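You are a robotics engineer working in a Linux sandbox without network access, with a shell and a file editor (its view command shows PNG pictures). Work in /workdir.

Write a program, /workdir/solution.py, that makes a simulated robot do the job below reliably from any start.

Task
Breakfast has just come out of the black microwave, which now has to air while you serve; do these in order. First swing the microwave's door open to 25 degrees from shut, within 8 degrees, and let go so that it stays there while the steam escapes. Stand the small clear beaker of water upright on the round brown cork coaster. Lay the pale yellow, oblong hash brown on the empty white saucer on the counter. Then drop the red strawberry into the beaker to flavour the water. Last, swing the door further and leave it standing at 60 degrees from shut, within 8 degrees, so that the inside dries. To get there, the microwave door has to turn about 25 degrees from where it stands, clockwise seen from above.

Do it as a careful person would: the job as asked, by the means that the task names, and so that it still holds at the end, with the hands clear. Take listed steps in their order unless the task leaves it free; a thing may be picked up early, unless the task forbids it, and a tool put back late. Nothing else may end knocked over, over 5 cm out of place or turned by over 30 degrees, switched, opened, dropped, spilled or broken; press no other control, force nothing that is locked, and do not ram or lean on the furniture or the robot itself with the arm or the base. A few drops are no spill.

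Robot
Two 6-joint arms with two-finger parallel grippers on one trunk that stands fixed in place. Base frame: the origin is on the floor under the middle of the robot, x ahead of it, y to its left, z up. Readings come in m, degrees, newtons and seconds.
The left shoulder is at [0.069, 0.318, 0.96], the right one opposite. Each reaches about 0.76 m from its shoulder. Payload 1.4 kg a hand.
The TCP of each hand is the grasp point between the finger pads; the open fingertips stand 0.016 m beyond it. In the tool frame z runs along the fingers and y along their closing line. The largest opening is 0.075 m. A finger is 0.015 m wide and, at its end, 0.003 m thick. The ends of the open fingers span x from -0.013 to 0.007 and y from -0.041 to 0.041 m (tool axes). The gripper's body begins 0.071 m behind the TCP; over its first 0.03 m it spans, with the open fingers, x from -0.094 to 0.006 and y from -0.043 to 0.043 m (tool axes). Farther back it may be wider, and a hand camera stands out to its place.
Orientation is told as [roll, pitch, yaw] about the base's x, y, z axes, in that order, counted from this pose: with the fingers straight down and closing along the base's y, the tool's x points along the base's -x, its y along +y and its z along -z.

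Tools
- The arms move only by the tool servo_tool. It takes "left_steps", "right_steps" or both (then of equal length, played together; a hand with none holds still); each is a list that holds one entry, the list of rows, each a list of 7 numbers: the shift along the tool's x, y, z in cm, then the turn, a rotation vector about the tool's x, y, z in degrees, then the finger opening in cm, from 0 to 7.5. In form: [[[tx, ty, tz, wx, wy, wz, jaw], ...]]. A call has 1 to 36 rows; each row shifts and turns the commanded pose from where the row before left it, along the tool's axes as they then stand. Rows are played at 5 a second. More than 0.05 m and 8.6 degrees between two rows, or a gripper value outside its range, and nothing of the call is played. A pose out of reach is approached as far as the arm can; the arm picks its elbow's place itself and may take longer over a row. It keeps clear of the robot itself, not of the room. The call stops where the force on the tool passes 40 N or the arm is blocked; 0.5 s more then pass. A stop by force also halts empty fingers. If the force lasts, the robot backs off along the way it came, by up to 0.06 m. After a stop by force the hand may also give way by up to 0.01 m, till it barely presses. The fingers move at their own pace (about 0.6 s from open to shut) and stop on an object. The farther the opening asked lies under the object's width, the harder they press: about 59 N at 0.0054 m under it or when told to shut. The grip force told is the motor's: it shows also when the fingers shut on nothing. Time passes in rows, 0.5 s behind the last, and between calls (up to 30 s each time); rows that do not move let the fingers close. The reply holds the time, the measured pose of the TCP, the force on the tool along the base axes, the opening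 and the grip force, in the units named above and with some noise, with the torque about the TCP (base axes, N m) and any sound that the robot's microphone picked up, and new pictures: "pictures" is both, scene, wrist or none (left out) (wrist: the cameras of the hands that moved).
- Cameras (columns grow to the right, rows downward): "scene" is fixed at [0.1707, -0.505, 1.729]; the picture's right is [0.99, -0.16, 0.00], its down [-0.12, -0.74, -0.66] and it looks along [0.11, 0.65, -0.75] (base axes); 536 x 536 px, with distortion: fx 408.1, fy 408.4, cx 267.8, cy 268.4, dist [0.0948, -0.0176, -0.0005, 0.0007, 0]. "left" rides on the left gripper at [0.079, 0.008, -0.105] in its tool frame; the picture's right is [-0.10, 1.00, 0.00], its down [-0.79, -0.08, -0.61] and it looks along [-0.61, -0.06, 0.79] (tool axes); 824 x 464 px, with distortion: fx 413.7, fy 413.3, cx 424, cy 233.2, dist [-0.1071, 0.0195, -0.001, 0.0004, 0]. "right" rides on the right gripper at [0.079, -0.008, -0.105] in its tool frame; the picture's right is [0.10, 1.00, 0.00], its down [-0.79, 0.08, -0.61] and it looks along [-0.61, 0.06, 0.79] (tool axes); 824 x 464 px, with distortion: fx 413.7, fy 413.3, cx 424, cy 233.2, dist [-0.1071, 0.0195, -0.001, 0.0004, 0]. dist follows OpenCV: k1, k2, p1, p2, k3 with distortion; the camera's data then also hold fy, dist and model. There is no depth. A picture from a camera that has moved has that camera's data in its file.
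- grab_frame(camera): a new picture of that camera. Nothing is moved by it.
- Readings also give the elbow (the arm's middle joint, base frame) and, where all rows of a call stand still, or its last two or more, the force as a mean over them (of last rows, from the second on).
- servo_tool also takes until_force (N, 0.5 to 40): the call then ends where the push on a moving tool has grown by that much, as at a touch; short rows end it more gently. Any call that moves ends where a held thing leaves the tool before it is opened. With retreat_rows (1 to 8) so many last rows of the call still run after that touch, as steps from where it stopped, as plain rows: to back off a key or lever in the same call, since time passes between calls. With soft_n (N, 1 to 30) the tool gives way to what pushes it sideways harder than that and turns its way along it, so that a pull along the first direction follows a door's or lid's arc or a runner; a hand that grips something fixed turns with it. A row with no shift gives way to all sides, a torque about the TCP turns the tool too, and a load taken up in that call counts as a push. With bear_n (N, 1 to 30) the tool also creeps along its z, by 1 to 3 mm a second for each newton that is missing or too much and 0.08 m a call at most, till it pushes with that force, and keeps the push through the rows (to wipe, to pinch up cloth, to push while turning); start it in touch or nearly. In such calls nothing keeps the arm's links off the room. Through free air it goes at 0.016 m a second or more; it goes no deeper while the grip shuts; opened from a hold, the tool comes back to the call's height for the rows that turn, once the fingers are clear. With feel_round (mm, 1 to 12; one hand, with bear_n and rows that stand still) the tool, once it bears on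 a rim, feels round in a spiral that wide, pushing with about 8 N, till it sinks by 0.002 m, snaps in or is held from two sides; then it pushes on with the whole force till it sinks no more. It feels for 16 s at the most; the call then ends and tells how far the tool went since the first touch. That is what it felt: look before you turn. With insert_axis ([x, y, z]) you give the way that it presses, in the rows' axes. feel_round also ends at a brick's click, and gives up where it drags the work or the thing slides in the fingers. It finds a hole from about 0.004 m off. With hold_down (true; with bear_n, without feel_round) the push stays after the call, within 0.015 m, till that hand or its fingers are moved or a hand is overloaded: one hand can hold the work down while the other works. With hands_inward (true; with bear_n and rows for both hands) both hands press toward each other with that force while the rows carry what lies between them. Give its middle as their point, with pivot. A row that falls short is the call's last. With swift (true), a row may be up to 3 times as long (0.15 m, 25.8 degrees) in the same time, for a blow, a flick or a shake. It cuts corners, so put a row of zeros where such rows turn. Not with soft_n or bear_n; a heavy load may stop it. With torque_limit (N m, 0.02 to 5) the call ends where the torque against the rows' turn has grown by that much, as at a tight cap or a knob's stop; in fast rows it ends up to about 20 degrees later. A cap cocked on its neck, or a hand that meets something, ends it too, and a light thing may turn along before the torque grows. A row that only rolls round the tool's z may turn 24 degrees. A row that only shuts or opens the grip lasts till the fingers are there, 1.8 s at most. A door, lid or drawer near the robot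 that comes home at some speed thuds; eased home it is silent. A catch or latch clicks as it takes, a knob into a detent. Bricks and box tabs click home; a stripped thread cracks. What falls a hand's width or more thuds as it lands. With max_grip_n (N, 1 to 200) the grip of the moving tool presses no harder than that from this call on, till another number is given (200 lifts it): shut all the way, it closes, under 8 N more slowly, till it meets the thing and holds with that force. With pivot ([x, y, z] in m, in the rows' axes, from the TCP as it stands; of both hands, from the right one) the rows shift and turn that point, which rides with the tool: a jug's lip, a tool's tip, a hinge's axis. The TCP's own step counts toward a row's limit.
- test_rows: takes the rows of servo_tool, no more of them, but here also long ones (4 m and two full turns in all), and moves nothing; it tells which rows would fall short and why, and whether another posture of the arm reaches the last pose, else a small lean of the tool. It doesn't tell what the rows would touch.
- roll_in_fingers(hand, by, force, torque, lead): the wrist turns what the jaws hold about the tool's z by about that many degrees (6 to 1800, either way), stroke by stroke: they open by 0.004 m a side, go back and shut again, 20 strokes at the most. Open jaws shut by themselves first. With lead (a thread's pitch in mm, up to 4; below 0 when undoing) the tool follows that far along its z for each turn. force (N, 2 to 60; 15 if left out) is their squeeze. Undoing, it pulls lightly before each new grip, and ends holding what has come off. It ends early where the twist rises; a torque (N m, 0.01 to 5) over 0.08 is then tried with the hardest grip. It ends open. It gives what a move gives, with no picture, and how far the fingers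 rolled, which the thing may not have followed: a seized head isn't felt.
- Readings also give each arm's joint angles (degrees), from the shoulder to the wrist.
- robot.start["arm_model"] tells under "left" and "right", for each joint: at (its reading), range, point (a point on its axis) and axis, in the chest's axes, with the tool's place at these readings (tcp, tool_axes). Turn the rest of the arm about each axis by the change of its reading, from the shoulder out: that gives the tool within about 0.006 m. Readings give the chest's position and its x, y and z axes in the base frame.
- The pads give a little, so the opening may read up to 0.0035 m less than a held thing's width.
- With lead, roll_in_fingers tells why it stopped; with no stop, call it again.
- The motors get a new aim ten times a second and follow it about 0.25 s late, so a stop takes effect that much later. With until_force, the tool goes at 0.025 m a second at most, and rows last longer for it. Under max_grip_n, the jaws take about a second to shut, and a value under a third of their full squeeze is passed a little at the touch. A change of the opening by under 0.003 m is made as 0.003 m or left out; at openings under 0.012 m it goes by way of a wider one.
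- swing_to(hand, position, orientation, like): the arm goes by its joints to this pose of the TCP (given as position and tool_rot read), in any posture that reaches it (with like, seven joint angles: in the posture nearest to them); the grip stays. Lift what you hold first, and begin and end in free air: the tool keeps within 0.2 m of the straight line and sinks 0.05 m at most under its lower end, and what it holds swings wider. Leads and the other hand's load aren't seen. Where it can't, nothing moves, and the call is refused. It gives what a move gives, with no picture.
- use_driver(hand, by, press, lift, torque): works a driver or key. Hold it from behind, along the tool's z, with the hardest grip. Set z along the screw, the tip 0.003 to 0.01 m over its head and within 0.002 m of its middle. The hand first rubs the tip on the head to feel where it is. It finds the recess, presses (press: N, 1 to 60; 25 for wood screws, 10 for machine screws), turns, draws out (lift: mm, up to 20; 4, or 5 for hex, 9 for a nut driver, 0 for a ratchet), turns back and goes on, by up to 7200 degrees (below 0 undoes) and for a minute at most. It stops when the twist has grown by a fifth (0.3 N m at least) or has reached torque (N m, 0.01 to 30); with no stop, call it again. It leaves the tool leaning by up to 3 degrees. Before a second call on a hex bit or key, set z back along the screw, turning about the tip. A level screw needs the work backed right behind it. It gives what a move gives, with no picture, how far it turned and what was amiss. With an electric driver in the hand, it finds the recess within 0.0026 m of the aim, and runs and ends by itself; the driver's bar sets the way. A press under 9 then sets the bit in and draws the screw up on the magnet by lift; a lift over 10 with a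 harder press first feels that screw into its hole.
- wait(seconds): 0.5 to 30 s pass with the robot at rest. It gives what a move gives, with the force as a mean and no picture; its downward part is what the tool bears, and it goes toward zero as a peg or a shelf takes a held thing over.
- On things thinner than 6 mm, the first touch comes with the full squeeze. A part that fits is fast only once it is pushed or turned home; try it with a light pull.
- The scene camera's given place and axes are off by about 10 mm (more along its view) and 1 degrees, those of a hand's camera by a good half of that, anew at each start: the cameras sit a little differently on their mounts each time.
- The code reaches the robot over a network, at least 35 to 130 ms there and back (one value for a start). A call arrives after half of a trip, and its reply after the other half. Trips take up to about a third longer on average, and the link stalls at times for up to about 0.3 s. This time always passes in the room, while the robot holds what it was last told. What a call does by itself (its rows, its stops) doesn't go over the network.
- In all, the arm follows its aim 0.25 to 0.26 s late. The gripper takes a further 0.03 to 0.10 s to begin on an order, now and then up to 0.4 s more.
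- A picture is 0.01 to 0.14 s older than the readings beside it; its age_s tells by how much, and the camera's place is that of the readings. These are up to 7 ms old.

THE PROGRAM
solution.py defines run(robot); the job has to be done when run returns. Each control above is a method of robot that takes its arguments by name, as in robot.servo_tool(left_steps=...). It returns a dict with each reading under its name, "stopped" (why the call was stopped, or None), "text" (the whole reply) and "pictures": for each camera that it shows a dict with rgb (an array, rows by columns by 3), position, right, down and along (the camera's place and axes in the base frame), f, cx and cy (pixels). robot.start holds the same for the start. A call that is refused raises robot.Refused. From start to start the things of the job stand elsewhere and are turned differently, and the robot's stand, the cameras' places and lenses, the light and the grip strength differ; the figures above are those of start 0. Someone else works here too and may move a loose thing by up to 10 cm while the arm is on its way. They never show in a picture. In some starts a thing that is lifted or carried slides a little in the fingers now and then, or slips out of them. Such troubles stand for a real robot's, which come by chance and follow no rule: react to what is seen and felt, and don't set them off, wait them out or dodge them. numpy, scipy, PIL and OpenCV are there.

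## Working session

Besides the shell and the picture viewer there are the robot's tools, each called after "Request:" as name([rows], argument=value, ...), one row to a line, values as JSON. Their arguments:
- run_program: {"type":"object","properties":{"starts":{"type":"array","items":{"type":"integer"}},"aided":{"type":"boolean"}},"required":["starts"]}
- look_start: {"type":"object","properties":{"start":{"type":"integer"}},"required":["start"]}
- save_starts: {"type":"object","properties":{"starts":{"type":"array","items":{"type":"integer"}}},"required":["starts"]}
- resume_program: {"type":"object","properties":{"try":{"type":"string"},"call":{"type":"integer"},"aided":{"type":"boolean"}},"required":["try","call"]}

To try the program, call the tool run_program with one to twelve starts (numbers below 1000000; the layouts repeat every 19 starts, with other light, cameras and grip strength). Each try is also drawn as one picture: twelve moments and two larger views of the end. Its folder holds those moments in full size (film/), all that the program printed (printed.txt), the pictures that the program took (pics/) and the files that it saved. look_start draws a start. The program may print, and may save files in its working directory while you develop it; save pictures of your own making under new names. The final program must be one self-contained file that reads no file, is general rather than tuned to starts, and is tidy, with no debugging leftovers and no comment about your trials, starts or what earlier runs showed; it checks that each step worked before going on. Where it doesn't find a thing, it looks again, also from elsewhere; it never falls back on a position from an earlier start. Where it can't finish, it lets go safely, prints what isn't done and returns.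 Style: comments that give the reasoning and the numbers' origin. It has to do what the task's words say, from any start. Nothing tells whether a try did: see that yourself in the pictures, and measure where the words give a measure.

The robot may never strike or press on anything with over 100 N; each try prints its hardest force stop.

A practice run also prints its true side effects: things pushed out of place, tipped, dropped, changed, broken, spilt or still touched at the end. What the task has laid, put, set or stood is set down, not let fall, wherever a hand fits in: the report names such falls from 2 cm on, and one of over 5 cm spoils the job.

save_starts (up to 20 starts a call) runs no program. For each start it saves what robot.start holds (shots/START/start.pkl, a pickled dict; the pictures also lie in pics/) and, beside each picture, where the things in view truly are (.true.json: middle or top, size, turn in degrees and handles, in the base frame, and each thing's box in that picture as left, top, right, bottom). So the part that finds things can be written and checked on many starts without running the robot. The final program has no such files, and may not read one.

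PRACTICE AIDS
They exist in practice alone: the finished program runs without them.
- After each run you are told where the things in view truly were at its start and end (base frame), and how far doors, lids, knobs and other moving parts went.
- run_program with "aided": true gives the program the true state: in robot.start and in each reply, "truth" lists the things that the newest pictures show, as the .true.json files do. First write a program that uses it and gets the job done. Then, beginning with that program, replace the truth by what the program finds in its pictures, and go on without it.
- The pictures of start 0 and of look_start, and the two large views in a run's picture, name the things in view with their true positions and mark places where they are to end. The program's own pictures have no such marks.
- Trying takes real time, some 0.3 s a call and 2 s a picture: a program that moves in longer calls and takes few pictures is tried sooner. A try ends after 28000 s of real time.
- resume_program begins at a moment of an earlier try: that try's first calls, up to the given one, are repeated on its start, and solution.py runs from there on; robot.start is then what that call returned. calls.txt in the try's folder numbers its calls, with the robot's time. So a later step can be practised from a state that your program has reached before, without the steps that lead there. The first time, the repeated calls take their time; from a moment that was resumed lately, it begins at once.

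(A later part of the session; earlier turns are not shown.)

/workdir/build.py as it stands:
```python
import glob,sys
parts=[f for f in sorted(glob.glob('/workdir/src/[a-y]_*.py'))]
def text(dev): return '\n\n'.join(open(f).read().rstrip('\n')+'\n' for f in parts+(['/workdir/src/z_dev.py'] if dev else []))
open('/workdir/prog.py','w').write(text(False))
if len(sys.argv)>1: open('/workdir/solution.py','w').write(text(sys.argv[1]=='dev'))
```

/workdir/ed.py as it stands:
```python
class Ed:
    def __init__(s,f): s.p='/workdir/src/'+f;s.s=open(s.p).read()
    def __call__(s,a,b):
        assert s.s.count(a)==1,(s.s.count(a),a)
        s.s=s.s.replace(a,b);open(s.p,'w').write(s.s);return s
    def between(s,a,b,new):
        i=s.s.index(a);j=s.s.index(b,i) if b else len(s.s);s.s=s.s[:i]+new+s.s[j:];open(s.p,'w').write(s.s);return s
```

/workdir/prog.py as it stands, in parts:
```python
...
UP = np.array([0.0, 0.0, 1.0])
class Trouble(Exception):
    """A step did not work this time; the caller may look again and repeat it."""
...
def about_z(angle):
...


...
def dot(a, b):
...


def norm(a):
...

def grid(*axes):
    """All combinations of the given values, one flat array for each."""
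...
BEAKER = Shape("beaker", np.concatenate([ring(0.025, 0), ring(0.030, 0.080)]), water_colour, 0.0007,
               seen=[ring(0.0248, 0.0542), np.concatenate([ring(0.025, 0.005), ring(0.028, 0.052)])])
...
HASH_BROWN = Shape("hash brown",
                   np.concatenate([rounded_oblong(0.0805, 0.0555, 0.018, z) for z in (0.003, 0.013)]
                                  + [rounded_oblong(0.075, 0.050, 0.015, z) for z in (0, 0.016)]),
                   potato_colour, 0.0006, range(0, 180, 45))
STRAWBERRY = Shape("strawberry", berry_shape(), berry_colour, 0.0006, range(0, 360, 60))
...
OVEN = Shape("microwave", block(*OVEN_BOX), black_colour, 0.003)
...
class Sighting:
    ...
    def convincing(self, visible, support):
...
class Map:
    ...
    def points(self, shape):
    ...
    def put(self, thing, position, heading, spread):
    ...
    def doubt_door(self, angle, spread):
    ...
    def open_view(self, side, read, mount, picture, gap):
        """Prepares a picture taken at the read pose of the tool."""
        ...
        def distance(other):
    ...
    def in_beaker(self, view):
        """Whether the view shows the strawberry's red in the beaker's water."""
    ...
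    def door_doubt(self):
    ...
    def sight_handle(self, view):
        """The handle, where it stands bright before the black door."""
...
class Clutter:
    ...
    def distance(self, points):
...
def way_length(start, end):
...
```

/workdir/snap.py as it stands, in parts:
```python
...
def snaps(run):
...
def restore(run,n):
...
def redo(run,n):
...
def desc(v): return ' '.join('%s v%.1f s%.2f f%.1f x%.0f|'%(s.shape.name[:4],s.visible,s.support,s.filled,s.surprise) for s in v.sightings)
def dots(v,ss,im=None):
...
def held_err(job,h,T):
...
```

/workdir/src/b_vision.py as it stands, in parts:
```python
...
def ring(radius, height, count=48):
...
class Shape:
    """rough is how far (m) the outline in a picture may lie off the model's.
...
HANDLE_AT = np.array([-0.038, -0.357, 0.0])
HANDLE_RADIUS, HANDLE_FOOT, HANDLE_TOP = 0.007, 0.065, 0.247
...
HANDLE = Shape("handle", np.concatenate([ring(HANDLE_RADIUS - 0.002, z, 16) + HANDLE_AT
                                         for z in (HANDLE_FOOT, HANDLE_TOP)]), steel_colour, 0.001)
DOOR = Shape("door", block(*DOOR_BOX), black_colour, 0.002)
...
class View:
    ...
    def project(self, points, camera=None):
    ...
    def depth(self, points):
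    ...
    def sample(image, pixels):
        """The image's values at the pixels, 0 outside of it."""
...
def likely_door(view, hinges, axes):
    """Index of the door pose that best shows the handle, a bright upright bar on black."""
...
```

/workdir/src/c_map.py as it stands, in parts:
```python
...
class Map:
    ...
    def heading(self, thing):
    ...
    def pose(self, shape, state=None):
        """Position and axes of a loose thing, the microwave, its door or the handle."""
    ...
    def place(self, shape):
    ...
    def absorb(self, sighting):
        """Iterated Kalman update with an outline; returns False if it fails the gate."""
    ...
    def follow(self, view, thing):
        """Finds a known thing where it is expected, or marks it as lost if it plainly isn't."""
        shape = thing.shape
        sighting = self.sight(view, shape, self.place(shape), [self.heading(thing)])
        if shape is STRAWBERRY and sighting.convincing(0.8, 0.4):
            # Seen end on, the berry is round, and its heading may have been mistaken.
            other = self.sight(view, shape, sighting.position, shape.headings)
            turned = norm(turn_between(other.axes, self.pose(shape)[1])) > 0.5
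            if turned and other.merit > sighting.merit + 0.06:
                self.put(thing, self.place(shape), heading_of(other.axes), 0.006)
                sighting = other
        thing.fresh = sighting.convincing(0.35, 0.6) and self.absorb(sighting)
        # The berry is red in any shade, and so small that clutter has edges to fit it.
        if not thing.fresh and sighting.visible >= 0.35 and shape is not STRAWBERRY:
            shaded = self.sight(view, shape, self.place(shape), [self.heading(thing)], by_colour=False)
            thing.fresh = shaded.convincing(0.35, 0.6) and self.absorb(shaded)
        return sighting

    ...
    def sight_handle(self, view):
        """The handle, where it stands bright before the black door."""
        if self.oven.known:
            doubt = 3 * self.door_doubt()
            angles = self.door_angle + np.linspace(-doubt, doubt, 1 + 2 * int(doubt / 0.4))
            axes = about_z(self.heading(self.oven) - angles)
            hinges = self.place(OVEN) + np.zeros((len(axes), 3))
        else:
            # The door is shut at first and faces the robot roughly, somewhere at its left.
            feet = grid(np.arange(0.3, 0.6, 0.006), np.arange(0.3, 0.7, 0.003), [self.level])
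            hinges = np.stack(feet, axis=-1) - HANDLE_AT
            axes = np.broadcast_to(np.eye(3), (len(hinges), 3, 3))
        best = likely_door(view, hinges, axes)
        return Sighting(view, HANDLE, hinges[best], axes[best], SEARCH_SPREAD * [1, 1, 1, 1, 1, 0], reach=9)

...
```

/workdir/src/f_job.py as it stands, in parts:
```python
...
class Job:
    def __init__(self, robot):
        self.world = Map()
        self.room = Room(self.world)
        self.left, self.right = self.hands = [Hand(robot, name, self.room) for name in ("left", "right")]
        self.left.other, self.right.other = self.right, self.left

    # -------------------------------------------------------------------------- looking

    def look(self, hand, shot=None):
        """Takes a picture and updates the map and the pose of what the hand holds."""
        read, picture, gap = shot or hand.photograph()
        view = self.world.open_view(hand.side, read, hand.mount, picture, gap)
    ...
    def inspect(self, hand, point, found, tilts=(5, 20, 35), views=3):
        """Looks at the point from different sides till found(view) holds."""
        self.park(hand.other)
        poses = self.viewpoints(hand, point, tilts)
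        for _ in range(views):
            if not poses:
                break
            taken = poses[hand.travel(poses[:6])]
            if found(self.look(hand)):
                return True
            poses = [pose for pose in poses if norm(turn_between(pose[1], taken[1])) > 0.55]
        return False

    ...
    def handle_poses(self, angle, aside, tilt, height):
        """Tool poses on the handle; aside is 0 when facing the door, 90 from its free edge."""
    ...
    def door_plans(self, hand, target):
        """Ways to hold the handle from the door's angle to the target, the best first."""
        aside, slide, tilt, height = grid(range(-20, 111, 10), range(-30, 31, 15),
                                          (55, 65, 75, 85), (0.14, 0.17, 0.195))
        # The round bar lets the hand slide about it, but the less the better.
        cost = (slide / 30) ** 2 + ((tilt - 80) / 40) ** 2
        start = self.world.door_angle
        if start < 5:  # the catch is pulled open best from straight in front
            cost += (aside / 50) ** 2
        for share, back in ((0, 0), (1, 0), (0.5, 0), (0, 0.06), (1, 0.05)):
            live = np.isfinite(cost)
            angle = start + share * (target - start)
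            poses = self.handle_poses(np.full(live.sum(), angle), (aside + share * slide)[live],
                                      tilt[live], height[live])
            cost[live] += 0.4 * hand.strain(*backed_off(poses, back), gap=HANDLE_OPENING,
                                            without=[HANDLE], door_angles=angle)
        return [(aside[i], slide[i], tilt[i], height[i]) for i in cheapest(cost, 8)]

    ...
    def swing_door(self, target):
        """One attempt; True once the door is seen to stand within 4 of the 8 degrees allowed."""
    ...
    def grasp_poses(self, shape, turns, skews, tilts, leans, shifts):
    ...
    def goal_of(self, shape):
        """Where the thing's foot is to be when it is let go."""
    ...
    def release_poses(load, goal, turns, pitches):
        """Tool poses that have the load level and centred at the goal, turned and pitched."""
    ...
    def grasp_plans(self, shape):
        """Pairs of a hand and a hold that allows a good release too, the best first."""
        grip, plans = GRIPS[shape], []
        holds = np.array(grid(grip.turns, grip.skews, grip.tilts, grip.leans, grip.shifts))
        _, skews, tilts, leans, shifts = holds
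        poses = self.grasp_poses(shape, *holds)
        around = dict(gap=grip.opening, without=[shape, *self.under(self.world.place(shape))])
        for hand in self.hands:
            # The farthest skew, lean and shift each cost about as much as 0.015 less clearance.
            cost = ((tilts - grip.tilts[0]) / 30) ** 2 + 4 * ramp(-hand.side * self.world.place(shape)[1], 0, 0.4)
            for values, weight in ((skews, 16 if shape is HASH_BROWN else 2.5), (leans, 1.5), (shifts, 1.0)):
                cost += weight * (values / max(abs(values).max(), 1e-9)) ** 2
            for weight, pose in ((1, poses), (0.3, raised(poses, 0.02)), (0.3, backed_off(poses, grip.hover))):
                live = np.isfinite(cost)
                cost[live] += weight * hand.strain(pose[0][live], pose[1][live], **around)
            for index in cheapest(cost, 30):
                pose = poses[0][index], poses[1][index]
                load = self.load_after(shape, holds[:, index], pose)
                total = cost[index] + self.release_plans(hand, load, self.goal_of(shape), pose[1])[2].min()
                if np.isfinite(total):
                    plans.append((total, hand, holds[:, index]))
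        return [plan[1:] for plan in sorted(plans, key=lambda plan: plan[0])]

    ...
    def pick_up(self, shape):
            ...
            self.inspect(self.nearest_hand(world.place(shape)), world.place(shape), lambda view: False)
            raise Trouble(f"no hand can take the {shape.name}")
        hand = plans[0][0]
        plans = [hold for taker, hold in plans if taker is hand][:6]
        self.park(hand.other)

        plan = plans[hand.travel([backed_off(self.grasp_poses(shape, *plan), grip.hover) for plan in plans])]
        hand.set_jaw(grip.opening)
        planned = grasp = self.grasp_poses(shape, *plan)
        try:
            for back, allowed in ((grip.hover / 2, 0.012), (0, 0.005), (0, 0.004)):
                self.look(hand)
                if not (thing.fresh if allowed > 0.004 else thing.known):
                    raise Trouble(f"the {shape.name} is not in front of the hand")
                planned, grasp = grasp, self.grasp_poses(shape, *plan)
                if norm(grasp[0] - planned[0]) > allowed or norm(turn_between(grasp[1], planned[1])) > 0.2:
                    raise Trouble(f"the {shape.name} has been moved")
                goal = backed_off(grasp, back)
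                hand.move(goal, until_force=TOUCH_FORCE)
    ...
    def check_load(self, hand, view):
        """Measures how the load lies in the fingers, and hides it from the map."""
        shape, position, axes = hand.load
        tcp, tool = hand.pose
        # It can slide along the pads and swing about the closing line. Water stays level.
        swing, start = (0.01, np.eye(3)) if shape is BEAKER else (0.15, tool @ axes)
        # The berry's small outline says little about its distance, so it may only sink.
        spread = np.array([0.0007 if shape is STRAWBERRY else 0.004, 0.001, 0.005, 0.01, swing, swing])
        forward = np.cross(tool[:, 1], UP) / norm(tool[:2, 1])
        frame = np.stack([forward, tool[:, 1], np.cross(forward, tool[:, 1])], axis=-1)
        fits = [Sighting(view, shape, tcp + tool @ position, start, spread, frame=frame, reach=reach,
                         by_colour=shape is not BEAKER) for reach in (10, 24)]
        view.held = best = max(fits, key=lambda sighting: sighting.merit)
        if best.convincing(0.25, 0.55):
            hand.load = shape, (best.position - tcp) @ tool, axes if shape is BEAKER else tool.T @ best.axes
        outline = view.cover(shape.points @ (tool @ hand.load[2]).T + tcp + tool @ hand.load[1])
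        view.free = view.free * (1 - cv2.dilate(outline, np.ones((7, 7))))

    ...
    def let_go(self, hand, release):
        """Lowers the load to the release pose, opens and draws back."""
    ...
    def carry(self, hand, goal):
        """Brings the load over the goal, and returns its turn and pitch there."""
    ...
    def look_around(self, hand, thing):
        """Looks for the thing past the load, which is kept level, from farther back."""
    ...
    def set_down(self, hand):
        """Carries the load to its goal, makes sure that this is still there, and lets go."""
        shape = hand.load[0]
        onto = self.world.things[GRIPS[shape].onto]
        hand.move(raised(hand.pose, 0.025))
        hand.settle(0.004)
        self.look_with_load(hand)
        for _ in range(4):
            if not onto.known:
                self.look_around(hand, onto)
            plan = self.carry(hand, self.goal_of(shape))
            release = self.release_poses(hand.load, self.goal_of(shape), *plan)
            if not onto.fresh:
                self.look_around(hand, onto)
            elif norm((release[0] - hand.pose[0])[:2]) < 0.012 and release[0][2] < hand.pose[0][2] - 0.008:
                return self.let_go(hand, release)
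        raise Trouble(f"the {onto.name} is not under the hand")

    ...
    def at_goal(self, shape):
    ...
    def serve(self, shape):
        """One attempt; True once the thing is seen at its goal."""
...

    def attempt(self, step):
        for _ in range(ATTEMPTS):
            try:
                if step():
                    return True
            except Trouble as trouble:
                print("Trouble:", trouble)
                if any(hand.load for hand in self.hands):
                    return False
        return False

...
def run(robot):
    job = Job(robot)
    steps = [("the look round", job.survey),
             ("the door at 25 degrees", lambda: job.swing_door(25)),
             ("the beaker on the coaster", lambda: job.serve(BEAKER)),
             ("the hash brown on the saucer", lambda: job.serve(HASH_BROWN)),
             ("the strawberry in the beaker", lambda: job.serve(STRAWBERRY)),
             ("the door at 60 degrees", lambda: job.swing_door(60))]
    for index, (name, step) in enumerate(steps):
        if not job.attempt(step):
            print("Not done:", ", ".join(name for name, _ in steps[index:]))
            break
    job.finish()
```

```bash
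cd /workdir; python - <<'E'
from ed import Ed
e=Ed('c_map.py')
e('''            angles = self.door_angle + np.linspace(-doubt, doubt, 1 + 2 * int(doubt / 0.4))
            axes = about_z(self.heading(self.oven) - angles)
            hinges = self.place(OVEN) + np.zeros((len(axes), 3))
''','''            # From nearby, the arm's error alone can shift the bar by its own width.
            angles, aside = grid(np.linspace(-doubt, doubt, 1 + 2 * int(doubt / 0.4)),
                                 np.linspace(-0.015, 0.015, 13))
            axes = about_z(self.heading(self.oven) - self.door_angle - angles)
            hinges = self.place(OVEN) + aside[:, None] * axes[..., 1]
''')
e('''        thing.fresh = sighting.convincing(0.35, 0.6) and self.absorb(sighting)
''','''        # Past a load only a short piece of outline shows, and then nearly all of it has to fit.
        thing.fresh = (sighting.convincing(0.35, 0.6) or sighting.convincing(0.2, 0.9)) and self.absorb(sighting)
''')
e=Ed('f_job.py')
e('''        self.left.other, self.right.other = self.right, self.left
''','''        self.left.other, self.right.other = self.right, self.left
        self.tried = []  # the tool poses of the holds begun in the present step

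    def repetition(self, poses):
        """A cost that makes a second attempt differ from the first, if another hold is as good."""
        return sum(1.5 * np.exp(-(way_length(tried, poses) / 0.04) ** 2) for tried in self.tried)
''')
e('''            cost += (aside / 50) ** 2
''','''            cost += (aside / 50) ** 2
        cost += self.repetition(self.handle_poses(np.full(len(cost), start), aside, tilt, height))
''')
e('''        self.look(hand)
        if not world.oven.fresh:
''','''        self.tried.append(self.handle_poses(world.door_angle, aside, tilt, height))
        self.look(hand)
        if not world.oven.fresh:
''')
e('''            for values, weight in ((skews''','''            cost += self.repetition(poses)
            for values, weight in ((skews''')
e('''        planned = grasp = self.grasp_poses(shape, *plan)
''','''        planned = grasp = self.grasp_poses(shape, *plan)
        self.tried.append(grasp)
''')
e('''        # The berry's small outline says little about its distance, so it may only sink.
        spread = np.array([0.0007 if shape is STRAWBERRY else 0.004, 0.001, 0.005, 0.01, swing, swing])
''','''        # A small outline says little about the distance, so the food is held to the shorter
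        # way that it can slide: the berry sinks, the flat hash brown moves along.
        along, sinking = {BEAKER: (0.004, 0.005), HASH_BROWN: (0.004, 0.0015), STRAWBERRY: (0.0007, 0.005)}[shape]
        spread = np.array([along, 0.001, sinking, 0.01, swing, swing])
''')
e.between('''        for _ in range(4):
            if not onto.known:''','''        raise Trouble(f"the {onto.name} is not under''','''        just_seen = False  # from beside it, for the load may hide it from straight above
        for _ in range(4):
            if onto.known:
                plan = self.carry(hand, self.goal_of(shape))
                release = self.release_poses(hand.load, self.goal_of(shape), *plan)
            if not (onto.fresh or onto.known and just_seen):
                self.look_around(hand, onto)
                just_seen = True
            elif norm((release[0] - hand.pose[0])[:2]) < 0.012 and release[0][2] < hand.pose[0][2] - 0.008:
                return self.let_go(hand, release)
''')
e('''    def attempt(self, step):
        for _''','''    def put_back(self):
        """Serves again what has since been seen away from its goal."""
        return all(self.serve(shape) for shape in (BEAKER, HASH_BROWN)
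                   if self.world.things[shape].known and not self.at_goal(shape))

    def attempt(self, step):
        self.tried = []
        for _''')
e('''lambda: job.serve(STRAWBERRY)),''','''lambda: job.put_back() and job.serve(STRAWBERRY)),''')
e('''lambda: job.swing_door(60))]''','''lambda: job.put_back() and job.swing_door(60))]''')
E
python build.py; cat > tmp_a.py <<'E'
from snap import *
for run,ns in (('008_start6',[8]),('008_start9',[8,9,12,13,37,38]),('008_start13',[8,9,10,15,17,19,21])):
  for n in ns:
    job,h,v,T=redo(run,n);print(run,n,desc(v),'door %.1f'%job.world.door_angle)
for n in (23,28,29):
    job,h,v,T=redo('008_start9',n);print(held_err(job,h,T))
E
python tmp_a.py
```

```text
008_start6 8 hand v1.0 s0.98 f0.9 x4| door 0.0
008_start9 8 hash v0.5 s1.00 f0.9 x1| hand v0.9 s1.00 f0.8 x5| door 0.0
008_start9 9 hash v0.5 s1.00 f0.9 x0| hand v0.9 s1.00 f0.8 x4| door 0.0
008_start9 12 sauc v1.0 s1.00 f1.2 x3| door 24.8
008_start9 13 sauc v0.3 s1.00 f1.5 x1| hash v0.8 s1.00 f0.8 x3| hand v0.8 s0.96 f0.9 x0| door v0.6 s0.56 f0.8 x8| door 23.9
008_start9 37 hand v0.8 s0.75 f0.8 x0| door v0.4 s0.77 f0.7 x1| door 23.9
008_start9 38 hand v0.8 s0.81 f0.9 x0| door 59.8
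008_start13 8 hash v0.2 s0.93 f1.0 x1| hand v0.9 s1.00 f0.8 x0| door 0.0
008_start13 9 sauc v1.0 s0.98 f1.0 x2| hand v1.0 s0.70 f0.7 x7| door 21.7
008_start13 10 sauc v0.2 s1.00 f1.3 x0| hash v0.6 s1.00 f0.9 x3| hand v0.8 s0.98 f0.8 x1| door v0.6 s0.66 f0.8 x8| door 23.6
008_start13 15 coas v0.3 s1.00 f1.0 x1| hash v0.8 s0.90 f0.9 x2| stra v1.0 s1.00 f1.0 x0| door 23.6
008_start13 17 coas v0.3 s1.00 f1.0 x4| sauc v1.0 s0.97 f1.3 x3| door 23.6
008_start13 19 coas v0.3 s1.00 f1.0 x5| door 23.6
008_start13 21 coas v0.3 s0.95 f1.0 x3| hash v0.5 s1.00 f0.8 x4| door 23.5
[-0. -1.  4.]
[-4.  0.  6.]
[-2.  2.  8.]
```

```bash
cd /workdir; cat > tmp_b.py <<'E'
from snap import *
for run in ('007_start0','007_start3','008_start3','008_start9'):
    S=snaps(run)[2];out=[]
    for n in range(12,len(S)+1):
        T=S[n-1]['truth']
        if 'water beaker' not in T or T['water beaker']['centre'][2]<.893 or (S[n-1]['load'] and S[n-1]['load'][0]=='beaker'): continue
        job,h,v,T=redo(run,n);w=job.world
        if w.things[BEAKER].fresh or n>len(S)-5:
            w.in_beaker(v);out.append('%d:%s%.3f'%(n,'IN' if norm(np.array(T['strawberry']['centre'][:2])-T['water beaker']['centre'][:2])<.02 and not S[n-1]['load'] else '',v.redness)+('' if w.things[BEAKER].fresh else '?'))
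    print(run,*out)
E
python tmp_b.py
```

```text
007_start0 16:0.000 29:0.000 46:IN0.000? 47:IN0.000? 48:IN0.000? 49:IN0.000? 50:IN0.000?
007_start3 15:0.000 16:0.000 17:0.000 18:0.000 19:0.000 25:0.000 26:0.000 30:IN0.000? 31:IN0.000? 32:IN0.000? 33:IN0.000? 34:IN0.000?
008_start3 16:0.000 17:0.000 18:0.000 19:0.000 20:0.000 26:0.000 27:0.000 28:IN0.091 29:IN0.000? 30:IN0.000?
008_start9 19:0.000 29:0.002 30:0.000 31:0.000 32:0.000 34:0.000 35:0.000 36:IN0.089 37:IN0.000? 38:IN0.000?
```

```bash
cd /workdir; cat > tmp_a.py <<'E'
from snap import *
ims=[]
for run,n in (('008_start13',9),('008_start9',12),('008_start9',37),('008_start9',38)):
    job,h,shot,T=restore(run,n);w=job.world
    v=w.open_view(h.side,shot[0],h.mount,shot[1],shot[2]);s=w.sight_handle(v);print(s.visible,s.support,s.filled,[ (k,{a:b for a,b in t.items() if a not in('box','name')}) for k,t in T.items() if 'micro' in k])
    ims.append(dots(v,[s])[:,150:700])
cv2.imwrite('v/a.png',np.vstack([np.hstack(ims[:2]),np.hstack(ims[2:])])[...,::-1])
E
python tmp_a.py; cat runs/008_start13/printed.txt | tail -5; ls runs/008_start13 | head -20
```

```text
1.0 0.734375 0.7252584 [('microwave door', {'centre': [0.411, 0.638, 1.006], 'handles': [[0.295, 0.51, 1.006]], 'moves': 'turns', 'axis': [0.0, 0.0, -1.0], 'pivot': [0.479, 0.818, 1.0], 'now': 24.8, 'shut_open': [0.0, 100.0]}), ('microwave stop button', {'centre': [0.477, 0.399, 0.901], 'handles': [[0.475, 0.399, 0.901]], 'moves': 'slides', 'axis': [1.0, 0.0, 0.0], 'now': -0.0, 'shut_open': [0.0, 0.002]}), ('microwave time dial', {'centre': [0.468, 0.377, 1.012], 'handles': [[0.465, 0.377, 1.012]], 'moves': 'turns', 'axis': [1.0, 0.0, 0.0], 'pivot': [0.479, 0.377, 1.012], 'now': 0.0, 'shut_open': [0.0, 330.0]}), ('microwave start button', {'centre': [0.477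, 0.355, 0.901], 'handles': [[0.475, 0.355, 0.901]], 'moves': 'slides', 'axis': [1.0, 0.0, 0.0], 'now': -0.0, 'shut_open': [0.0, 0.002]}), ('microwave turntable', {'centre': [0.651, 0.618, 0.898], 'moves': 'turns', 'axis': [0.0, 0.0, 1.0], 'pivot': [0.651, 0.618, 0.89], 'now': 0.0, 'shut_open': [0.0, 90.0]})]
1.0 0.71875 0.73831254 [('microwave door', {'centre': [0.412, 0.638, 1.006], 'handles': [[0.295, 0.509, 1.006]], 'moves': 'turns', 'axis': [0.0, 0.0, -1.0], 'pivot': [0.479, 0.818, 1.0], 'now': 24.7, 'shut_open': [0.0, 100.0]}), ('microwave stop button', {'centre': [0.477, 0.399, 0.901], 'handles': [[0.475, 0.399, 0.901]], 'moves': 'slides', 'axis': [1.0, 0.0, 0.0], 'now': -0.0, 'shut_open': [0.0, 0.002]}), ('microwave start button', {'centre': [0.477, 0.355, 0.901], 'handles': [[0.475, 0.355, 0.901]], 'moves': 'slides', 'axis': [1.0, 0.0, 0.0], 'now': -0.0, 'shut_open': [0.0, 0.002]}), ('microwave time dial', {'centre': [0.468, 0.377, 1.012], 'handles': [[0.465, 0.377, 1.012]], 'moves': 'turns', 'axis': [1.0, 0.0, 0.0], 'pivot': [0.479, 0.377, 1.012], 'now': 0.0, 'shut_open': [0.0, 330.0]}), ('microwave turntable', {'centre': [0.651, 0.618, 0.898], 'moves': 'turns', 'axis': [0.0, 0.0, 1.0], 'pivot': [0.651, 0.618, 0.89], 'now': 0.0, 'shut_open': [0.0, 90.0]})]
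0.75 0.75 0.8344261 [('microwave door', {'centre': [0.412, 0.638, 1.006], 'handles': [[0.295, 0.509, 1.006]], 'moves': 'turns', 'axis': [0.0, 0.0, -1.0], 'pivot': [0.479, 0.818, 1.0], 'now': 24.7, 'shut_open': [0.0, 100.0]}), ('microwave stop button', {'centre': [0.477, 0.399, 0.901], 'handles': [[0.475, 0.399, 0.901]], 'moves': 'slides', 'axis': [1.0, 0.0, 0.0], 'now': -0.0, 'shut_open': [0.0, 0.002]}), ('microwave start button', {'centre': [0.477, 0.355, 0.901], 'handles': [[0.475, 0.355, 0.901]], 'moves': 'slides', 'axis': [1.0, 0.0, 0.0], 'now': -0.0, 'shut_open': [0.0, 0.002]}), ('microwave time dial', {'centre': [0.468, 0.377, 1.012], 'handles': [[0.465, 0.377, 1.012]], 'moves': 'turns', 'axis': [1.0, 0.0, 0.0], 'pivot': [0.479, 0.377, 1.012], 'now': 0.0, 'shut_open': [0.0, 330.0]}), ('microwave turntable', {'centre': [0.651, 0.618, 0.898], 'moves': 'turns', 'axis': [0.0, 0.0, 1.0], 'pivot': [0.651, 0.618, 0.89], 'now': 0.0, 'shut_open': [0.0, 90.0]})]
0.75 0.8125 0.90873414 [('microwave door', {'centre': [0.318, 0.712, 1.006], 'handles': [[0.149, 0.677, 1.006]], 'moves': 'turns', 'axis': [0.0, 0.0, -1.0], 'pivot': [0.479, 0.818, 1.0], 'now': 60.8, 'shut_open': [0.0, 100.0]}), ('microwave stop button', {'centre': [0.477, 0.399, 0.901], 'handles': [[0.475, 0.399, 0.901]], 'moves': 'slides', 'axis': [1.0, 0.0, 0.0], 'now': -0.0, 'shut_open': [0.0, 0.002]}), ('microwave start button', {'centre': [0.477, 0.355, 0.901], 'handles': [[0.475, 0.355, 0.901]], 'moves': 'slides', 'axis': [1.0, 0.0, 0.0], 'now': -0.0, 'shut_open': [0.0, 0.002]}), ('microwave time dial', {'centre': [0.468, 0.377, 1.012], 'handles': [[0.465, 0.377, 1.012]], 'moves': 'turns', 'axis': [1.0, 0.0, 0.0], 'pivot': [0.479, 0.377, 1.012], 'now': 0.0, 'shut_open': [0.0, 330.0]}), ('microwave turntable',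 {'centre': [0.651, 0.618, 0.898], 'moves': 'turns', 'axis': [0.0, 0.0, 1.0], 'pivot': [0.651, 0.618, 0.89], 'now': 0.0, 'shut_open': [0.0, 90.0]})]
Trouble: the coaster is not to be seen past the beaker
Trouble: the coaster is not to be seen past the beaker
Trouble: the coaster is not under the hand
Trouble: the coaster is not to be seen past the beaker
Not done: the beaker on the coaster, the hash brown on the saucer, the strawberry in the beaker, the door at 60 degrees
calls.txt
film
film.png
log.pkl
log.txt
ov_01.jpg
ov_02.jpg
ov_03.jpg
ov_04.jpg
ov_05.jpg
ov_06.jpg
ov_07.jpg
ov_08.jpg
ov_09.jpg
ov_10.jpg
ov_11.jpg
ov_12.jpg
ov_13.jpg
ov_14.jpg
ov_15.jpg
```

View /workdir/v/a.png

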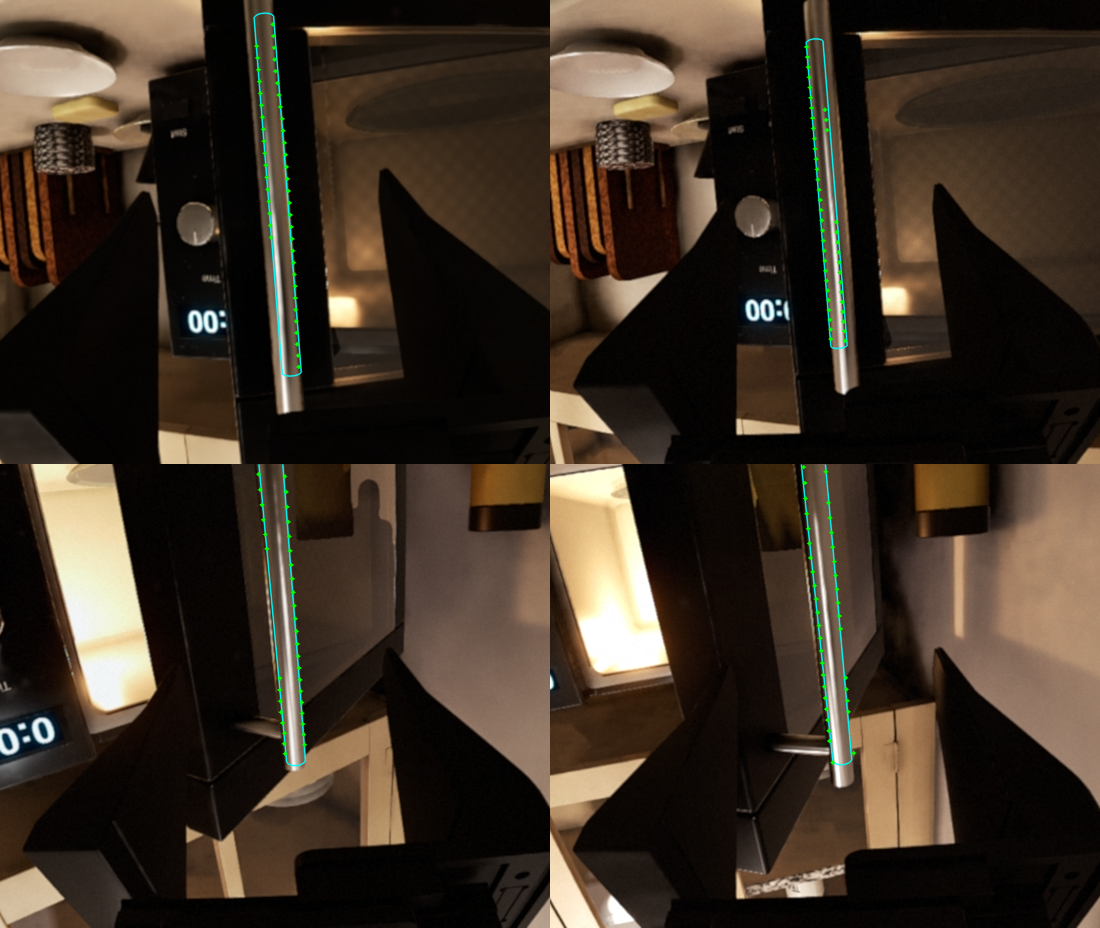

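```bash
cd /workdir; python - <<'E'
from ed import Ed
e=Ed('b_vision.py')
e.between('def likely_door(','','''def bar_merit(view, hinges, axes):
    """How well each pose of the door shows the handle, a bright upright bar on black."""
    places = hinges + axes @ HANDLE_AT
    sideways = np.cross(UP, places - view.camera[0])
    sideways = 2.2 * HANDLE_RADIUS * sideways / norm(sideways)[:, None]
    along = np.linspace(HANDLE_FOOT + 0.004, HANDLE_TOP - 0.004, 14)
    heights = np.concatenate([along, [HANDLE_FOOT - 0.008, HANDLE_TOP + 0.008]])
    bar = places[:, None] + heights[:, None] * UP
    score = view.score(HANDLE)
    middle, left, right = (view.sample(score, view.project(bar + k * sideways[:, None]))
                           for k in (0, 1, -1))
    seen = view.sample(view.free, view.project(bar)) * (view.depth(bar) > 0.04)
    ridge = np.clip(middle - np.maximum(left, right), 0, 0.5) * seen
    # The bar must be there all along its length, and must stop at its ends.
    return ridge[:, :-2].sum(axis=1) / np.maximum(seen[:, :-2].sum(axis=1), 10) - 0.2 * ridge[:, -2:].sum(axis=1)


def foot_merit(view, hinges):
    """How well each place of the shut door shows its foot: black above, bright counter before it."""
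    def blackness(x, z):
        pixels = view.project(hinges[:, None] + np.stack(grid([x], np.linspace(-0.37, -0.05, 9), [z]), axis=-1))
        return ((view.sample(view.score(DOOR), pixels) - 0.5) * view.sample(view.free, pixels)).mean(axis=1)

    return 1 + blackness(0, 0.03) - blackness(-0.025, 0)
''')
e=Ed('c_map.py')
e('''            hinges = self.place(OVEN) + aside[:, None] * axes[..., 1]
''','''            hinges = self.place(OVEN) + aside[:, None] * axes[..., 1]
            weights = 1 - 0.2 * (angles / max(doubt, 1)) ** 2 - 0.1 * (aside / 0.015) ** 2  # the nearer, the likelier
''')
e('''        best = likely_door(view, hinges, axes)
''','''            weights = foot_merit(view, hinges)
        best = (weights * bar_merit(view, hinges, axes)).argmax()
''')
e("> 0.06\n","> 0.03  # the berry fills about 0.09 of it, and nothing else is that red\n")
E
python build.py; cat > t_door.py <<'E'
from snap import *
import os
for run in sys.argv[1:]:
    S=snaps(run)[2];out=[]
    for n in range(1,len(S)+1):
        s=S[n-1];T=s['truth']
        if 'microwave door' not in T or s['side']!=1 or s['load']: continue
        if n>1 and s['shot'][0][0][1]<.3: continue
        job,h,v,T=redo(run,n);w=job.world;D=T['microwave door']
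        hp=w.pose(HANDLE);hp=hp[0]+hp[1]@HANDLE_AT
        out.append('%d:%.1f/%.1f%s%s'%(n,w.door_angle,D['now'],''.join(' %s%.2fx%.0f'%(x.shape.name[0],x.support,x.surprise) for x in v.sightings if x.shape in(HANDLE,DOOR,OVEN)),((hp[:2]-D['handles'][0][:2])*1000).round().astype(int).tolist()))
    print(run,' | '.join(out))
E
python t_door.py 007_start0 007_start3 008_start3 008_start6 008_start9 008_start13
```

```text
007_start0 1:0.0/-0.0 h1.00x0 m0.97x2[-9, 3] | 2:0.0/-0.0[-10, -1] | 8:0.0/-0.0 h1.00x3[-7, -2] | 9:23.0/24.7 h1.00x0 d0.82x13[6, -2] | 10:23.6/24.7 h0.98x0 d0.66x7[4, 0] | 24:23.6/24.7[4, 0] | 31:23.6/24.7 h0.78x0 d0.75x3[6, 2] | 32:59.7/61.0[7, 2] | 33:59.8/61.0 d0.59x1[6, 1] | 34:59.8/61.0 d0.79x0[7, 2] | 35:60.7/61.0 d0.92x4[5, 8] | 36:61.4/61.0 d0.92x3[4, 12] | 37:60.0/61.0 d0.82x0[6, 3] | 38:59.4/61.0 d0.90x6[9, 1] | 39:59.4/61.0 d0.90x6[9, 1] | 40:59.8/61.0 d0.79x0[7, 2] | 41:61.5/61.0 d0.93x4[4, 12] | 42:61.5/61.0 d0.93x4[4, 12] | 43:60.0/61.0 d0.79x0[6, 3] | 44:59.4/61.0 d0.90x6[9, 2] | 45:59.4/61.0 d0.90x5[9, 2] | 46:59.9/61.0 d0.85x0[7, 3] | 47:61.4/61.0 d0.95x3[4, 12] | 48:61.3/61.0 d0.97x3[4, 11] | 49:59.9/61.0 d0.82x0[6, 3] | 50:59.4/61.0 d0.90x6[9, 2]
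007_start3 1:0.0/0.0 h1.00x0 m0.85x3[-7, 0] | 2:0.0/0.0 m0.94x0[-10, -3] | 8:0.0/0.0 h1.00x1 m0.64x5[-3, 1] | 9:26.3/24.7 h1.00x1[-19, 7] | 21:26.0/24.7[-15, 4] | 29:24.4/22.6 d0.82x4[-16, 4] | 30:24.5/22.6 d0.82x4[-17, 4] | 31:24.5/22.6 d0.82x4[-17, 4] | 32:24.5/22.6 d0.82x4[-17, 4] | 33:24.5/22.6 d0.82x4[-17, 4] | 34:24.5/22.6 d0.82x4[-17, 4]
008_start3 1:0.0/0.0 h1.00x0 m0.88x3[-6, 0] | 2:0.0/0.0 m0.94x0[-9, -3] | 8:0.0/0.0 h1.00x2[-13, -2] | 9:26.6/25.0 h1.00x1[-21, 8] | 10:23.8/25.0 h0.96x0 d0.69x7[-1, 1] | 22:23.7/25.0[1, 1] | 29:23.7/25.0 h0.73x0 d0.88x3[2, 2] | 30:59.2/60.7 h0.90x1[2, 0]
008_start6 1:0.0/0.0 h1.00x0 m0.97x2[-5, -3] | 2:0.0/0.0[-9, -5] | 8:0.0/0.0 h0.98x4[-10, -5] | 9:0.0/0.0 h0.98x3[-10, -4] | 10:0.0/0.0 h1.00x3[-10, -4] | 11:0.0/0.0 h0.98x3[-10, -4] | 12:0.0/0.0 h1.00x3[-10, -4] | 13:0.0/0.0 h0.98x3[-10, -4]
008_start9 1:0.0/-0.0 h1.00x0 m0.78x2[-2, -1] | 2:0.0/-0.0[-7, -5] | 8:0.0/-0.0 h1.00x5[-11, -4] | 9:0.0/-0.0 h1.00x4[-11, -4] | 10:0.0/-0.0 h1.00x4[-10, -4] | 11:0.0/-0.0 h1.00x3[-10, -4] | 12:26.3/24.7 h1.00x1[-18, 4] | 13:23.9/24.7 h0.96x0 d0.56x8[-1, -2] | 37:23.9/24.7 h0.75x0 d0.77x1[5, 1] | 38:59.8/60.8 h0.83x0[5, 0]
008_start13 1:0.0/0.0 h1.00x0 m0.94x3[-4, -8] | 2:0.0/0.0 m1.00x0[-11, -7] | 8:0.0/0.0 h1.00x0[-12, -2] | 9:26.2/24.8 h1.00x0[-19, 3] | 10:23.6/24.8 h0.98x1 d0.66x8[0, -3]
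```

```bash
cd /workdir; cat > tmp_a.py <<'E'
from snap import *
ims=[]
for run,n in (('008_start6',8),('008_start3',8)):
    job,h,v,T=redo(run,n);w=job.world
    im=dots(v,[s for s in v.sightings if s.shape is HANDLE])
    hp=np.array(T['microwave door']['handles'][0])
    P=[np.array(T[k]['handles'][0]) for k in ('microwave stop button','microwave start button','microwave time dial')]+[hp-.091*UP,hp+.091*UP]
    print(np.array(P),v.project(np.array(P)).round(),v.camera[0],w.place(OVEN),w.heading(w.oven),w.level)
    for p in v.project(np.array(P)): cv2.drawMarker(im,tuple(int(x) for x in p),(255,0,0),0,12)
    ims.append(im[:,100:650])
cv2.imwrite('v/a.png',cv2.resize(np.hstack(ims),None,fx=1.4,fy=1.4)[...,::-1])
E
python tmp_a.py
```

```text
[[0.475 0.399 0.901]
 [0.475 0.355 0.901]
 [0.465 0.377 1.012]
 [0.441 0.461 0.915]
 [0.441 0.461 1.097]] [[323.  20.]
 [241.  24.]
 [291. 229.]
 [449.  10.]
 [476. 393.]] [0.2523 0.4233 1.0107] [0.4737 0.813  0.8492] -0.7276532862688914 0.8491655571210032
[[0.475 0.399 0.901]
 [0.475 0.355 0.901]
 [0.465 0.377 1.012]
 [0.441 0.461 0.915]
 [0.441 0.461 1.097]] [[298.  -1.]
 [218.   7.]
 [281. 207.]
 [420.  -5.]
 [448. 349.]] [0.2335 0.4352 0.9844] [0.4736 0.8155 0.8498] -1.2389060552124973 0.8497632061764668
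```

View /workdir/v/a.png

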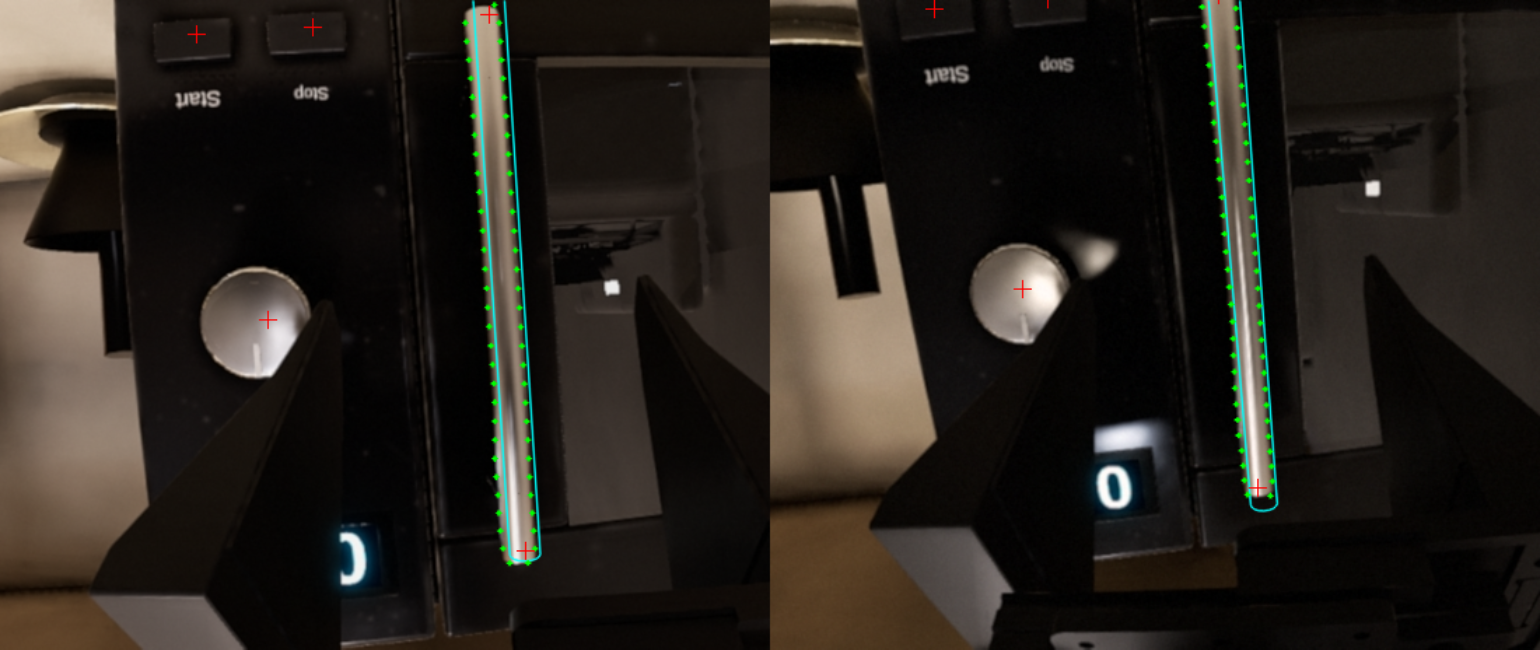

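```bash
cd /workdir; python - <<'E'
from ed import Ed
e=Ed('b_vision.py')
e('''# The bar's flanks mirror the black door, so it looks 0.002 thinner on each side.
HANDLE = Shape("handle", np.concatenate([ring(HANDLE_RADIUS - 0.002, z, 16)''','''# The bar's flanks mirror the black door, so it looks 0.001 to 0.002 thinner on each side.
HANDLE = Shape("handle", np.concatenate([ring(HANDLE_RADIUS - 0.0015, z, 16)''')
e('''        return dot(pixels - self.edges, self.normals)
''','''        off = dot(pixels - self.edges, self.normals)
        # How thick the bar looks depends on what it mirrors, so only its length tells its distance.
        return off - off.mean() if self.shape is HANDLE else off
''')
e('''        along = np.append(0, np.cumsum(norm(sides) + 1e-9))
''','''        # The bar's short ends get a fifth of its points.
        along = np.append(0, np.cumsum(norm(sides) ** (0.7 if self.shape is HANDLE else 1) + 1e-9))
''')
E
python build.py; python t_door.py 007_start3 008_start3 008_start6 008_start9 008_start13; python t_door.py 007_start0 | cut -c1-330
```

```text
007_start3 1:0.0/0.0 h1.00x0 m0.85x4[-3, 1] | 2:0.0/0.0 m0.94x0[-10, -3] | 8:0.0/0.0 h1.00x1 m0.64x4[-3, 1] | 9:26.0/24.7 h1.00x1[-16, 6] | 21:26.0/24.7[-15, 4] | 29:24.4/22.6 d0.82x4[-16, 4] | 30:24.5/22.6 d0.82x4[-17, 4] | 31:24.5/22.6 d0.82x4[-17, 4] | 32:24.5/22.6 d0.82x4[-17, 4] | 33:24.5/22.6 d0.82x4[-17, 4] | 34:24.5/22.6 d0.82x4[-17, 4]
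008_start3 1:0.0/0.0 h1.00x0 m0.88x3[-2, 1] | 2:0.0/0.0 m0.94x0[-9, -3] | 8:0.0/0.0 h1.00x2[-13, -2] | 9:26.4/25.0 h1.00x1[-19, 8] | 10:23.8/25.0 h0.98x0 d0.69x6[-1, 1] | 22:23.7/25.0[1, 1] | 29:23.8/25.0 d0.88x3[2, 3] | 30:59.2/60.7 h0.91x4[2, 0]
008_start6 1:0.0/0.0 h1.00x0 m0.97x3[-1, -2] | 2:0.0/0.0[-9, -5] | 8:0.0/0.0 h1.00x4[-10, -4] | 9:0.0/0.0 h1.00x4[-9, -4] | 10:0.0/0.0 h0.98x4[-9, -4] | 11:0.0/0.0 h0.98x4[-9, -4] | 12:0.0/0.0 h0.98x3[-9, -4] | 13:0.0/0.0 h0.98x3[-9, -4]
008_start9 1:0.0/-0.0 h1.00x0 m0.78x2[1, 0] | 2:0.0/-0.0[-7, -5] | 8:0.0/-0.0 h1.00x5[-11, -4] | 9:0.0/-0.0 h1.00x4[-11, -4] | 10:0.0/-0.0 h1.00x4[-11, -4] | 11:0.0/-0.0 h1.00x3[-10, -4] | 12:26.0/24.7 h1.00x0[-16, 3] | 13:23.8/24.7 h0.98x0 d0.59x8[0, -2] | 37:23.9/24.7 d0.77x1[4, 2] | 38:59.8/60.8 h0.73x1[5, 0]
008_start13 1:0.0/0.0 h1.00x0 m0.97x4[-3, -8] | 2:0.0/0.0 m1.00x0[-11, -7] | 8:0.0/0.0 h1.00x0[-12, -2] | 9:25.9/24.8 h1.00x0[-17, 3] | 10:23.6/24.8 h1.00x0 d0.66x7[0, -3]
007_start0 1:0.0/-0.0 h1.00x0 m0.97x3[-7, 3] | 2:0.0/-0.0[-10, -1] | 8:0.0/-0.0[-8, -4] | 9:23.0/24.7 h1.00x0 d0.76x12[6, -2] | 10:23.5/24.7 h0.98x0 d0.66x6[4, 0] | 24:23.6/24.7[4, 0] | 31:23.6/24.7 h0.76x0 d0.79x3[6, 2] | 32:59.7/61.0[7, 2] | 33:59.8/61.0 d0.59x1[6, 1] | 34:59.8/61.0 d0.79x0[7, 2] | 35:60.7/61.0 d0.92x4[5, 8] |
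```

```bash
cd /workdir; cat > t_door.py <<'E'
from snap import *
for run in sys.argv[1:]:
    S=snaps(run)[2];out=[];job,h,shot,T=restore(run,1);w=job.world;last=0
    for n in range(1,len(S)+1):
        s=S[n-1];T=s['truth'];j2,h2,shot,T=restore(run,n)
        h=job.left if s['side']==1 else job.right;h.mount=h2.mount;h.read=h2.read;h.gap=h2.gap;h.load=h2.load
        for sh,t in w.things.items():
            t2=j2.world.things[sh]
            if t.held and not t2.held: w.put(t,j2.world.place(sh),j2.world.heading(t2),.008);t.lift=t2.lift
            t.held=t2.held
        if j2.world.oven.known and abs(j2.world.door_doubt()-2)<1e-6: w.doubt_door(j2.world.door_angle,2)
        v=job.look(h,shot)
        if 'microwave door' not in T: continue
        D=T['microwave door'];hp=w.pose(HANDLE);hp=hp[0]+hp[1]@HANDLE_AT
        d=''.join(' %s%.2fx%.0f'%(x.shape.name[0],x.support,x.surprise) for x in v.sightings if x.shape in(HANDLE,DOOR,OVEN))
        if 'h' in d or n in(8,9) or n>len(S)-3: out.append('%d:%.1f/%.1f%s%s'%(n,w.door_angle,D['now'],d,((hp[:2]-D['handles'][0][:2])*1000).round().astype(int).tolist()))
    print(run,' | '.join(out))
E
python t_door.py 007_start0 008_start3 008_start6 > o1.txt & python t_door.py 007_start3 008_start9 008_start13 | cut -c1-600; wait; cut -c1-600 o1.txt
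```

```text
007_start3 1:0.0/0.0 h1.00x0 m0.85x4[-3, 1] | 8:0.0/0.0 h1.00x1 m0.64x8[-4, 0] | 9:25.4/24.7 h1.00x0[-8, 3] | 32:24.2/22.6 d0.79x0[-12, 5] | 33:24.2/22.6 d0.79x0[-12, 5] | 34:24.2/22.6 d0.83x0[-12, 5]
008_start9 1:0.0/-0.0 h1.00x0 m0.78x2[1, 0] | 3:0.0/-0.0 h1.00x0[-4, -4] | 5:0.0/-0.0 h1.00x0 m1.00x3[-5, -4] | 8:0.0/-0.0 h1.00x3[-10, -4] | 9:0.0/-0.0 h1.00x0[-10, -4] | 10:0.0/-0.0 h1.00x0[-10, -4] | 11:0.0/-0.0 h1.00x0[-9, -4] | 12:25.8/24.7 h1.00x0[-14, 2] | 13:23.9/24.7 h0.98x0 d0.63x8[0, -2] | 36:24.0/24.7[3, 0] | 37:24.0/24.7 h0.71x0 d0.80x2[4, 2] | 38:60.0/60.8 h0.77x1[4, 1]
008_start13 1:0.0/0.0 h1.00x0 m0.97x4[-3, -8] | 8:0.0/0.0 h1.00x0[-11, -2] | 9:25.0/24.8[-13, -1] | 10:23.7/24.8 h0.98x0 d0.66x7[0, -3] | 24:23.7/24.8 h0.78x9 d0.69x6[5, 0] | 86:23.9/24.8[5, 2] | 87:23.9/24.8[5, 2] | 88:23.9/24.8[5, 3]
007_start0 1:0.0/-0.0 h1.00x0 m0.97x3[-7, 3] | 5:0.0/-0.0 h1.00x0 m1.00x4[-8, -3] | 8:0.0/-0.0 h0.87x3[-9, -2] | 9:22.8/24.7 h1.00x2 d0.76x12[7, -3] | 10:23.3/24.7 h1.00x1 d0.68x4[6, 0] | 31:23.7/24.7 h0.80x0 d0.79x3[4, 2] | 32:59.8/61.0 h0.76x5[5, 1] | 48:60.0/61.0 d0.95x0[6, 5] | 49:60.0/61.0 d0.83x1[5, 6] | 50:60.0/61.0 d0.93x1[6, 6]
008_start3 1:0.0/0.0 h1.00x0 m0.88x3[-2, 1] | 8:0.0/0.0 h0.96x1 m0.64x8[-4, 0] | 9:25.7/25.0 h1.00x0[-8, 4] | 10:24.4/25.0 h0.98x0 d0.69x3[1, 1] | 28:24.4/25.0[1, 1] | 29:24.4/25.0 d0.88x2[1, 4] | 30:59.9/60.7 h0.91x5[0, 1]
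008_start6 1:0.0/0.0 h1.00x0 m0.97x3[-1, -2] | 5:0.0/0.0 h0.98x0 m1.00x3[-7, -5] | 6:0.0/0.0 h0.90x2 m0.82x2[-7, -6] | 8:0.0/0.0 h1.00x3[-7, -4] | 9:0.0/0.0 h1.00x0[-6, -4] | 10:0.0/0.0 h1.00x0[-6, -3] | 11:0.0/0.0 h1.00x0[-5, -3] | 12:0.0/0.0 h1.00x0[-5, -3] | 13:0.0/0.0 h1.00x0[-5, -3]
```

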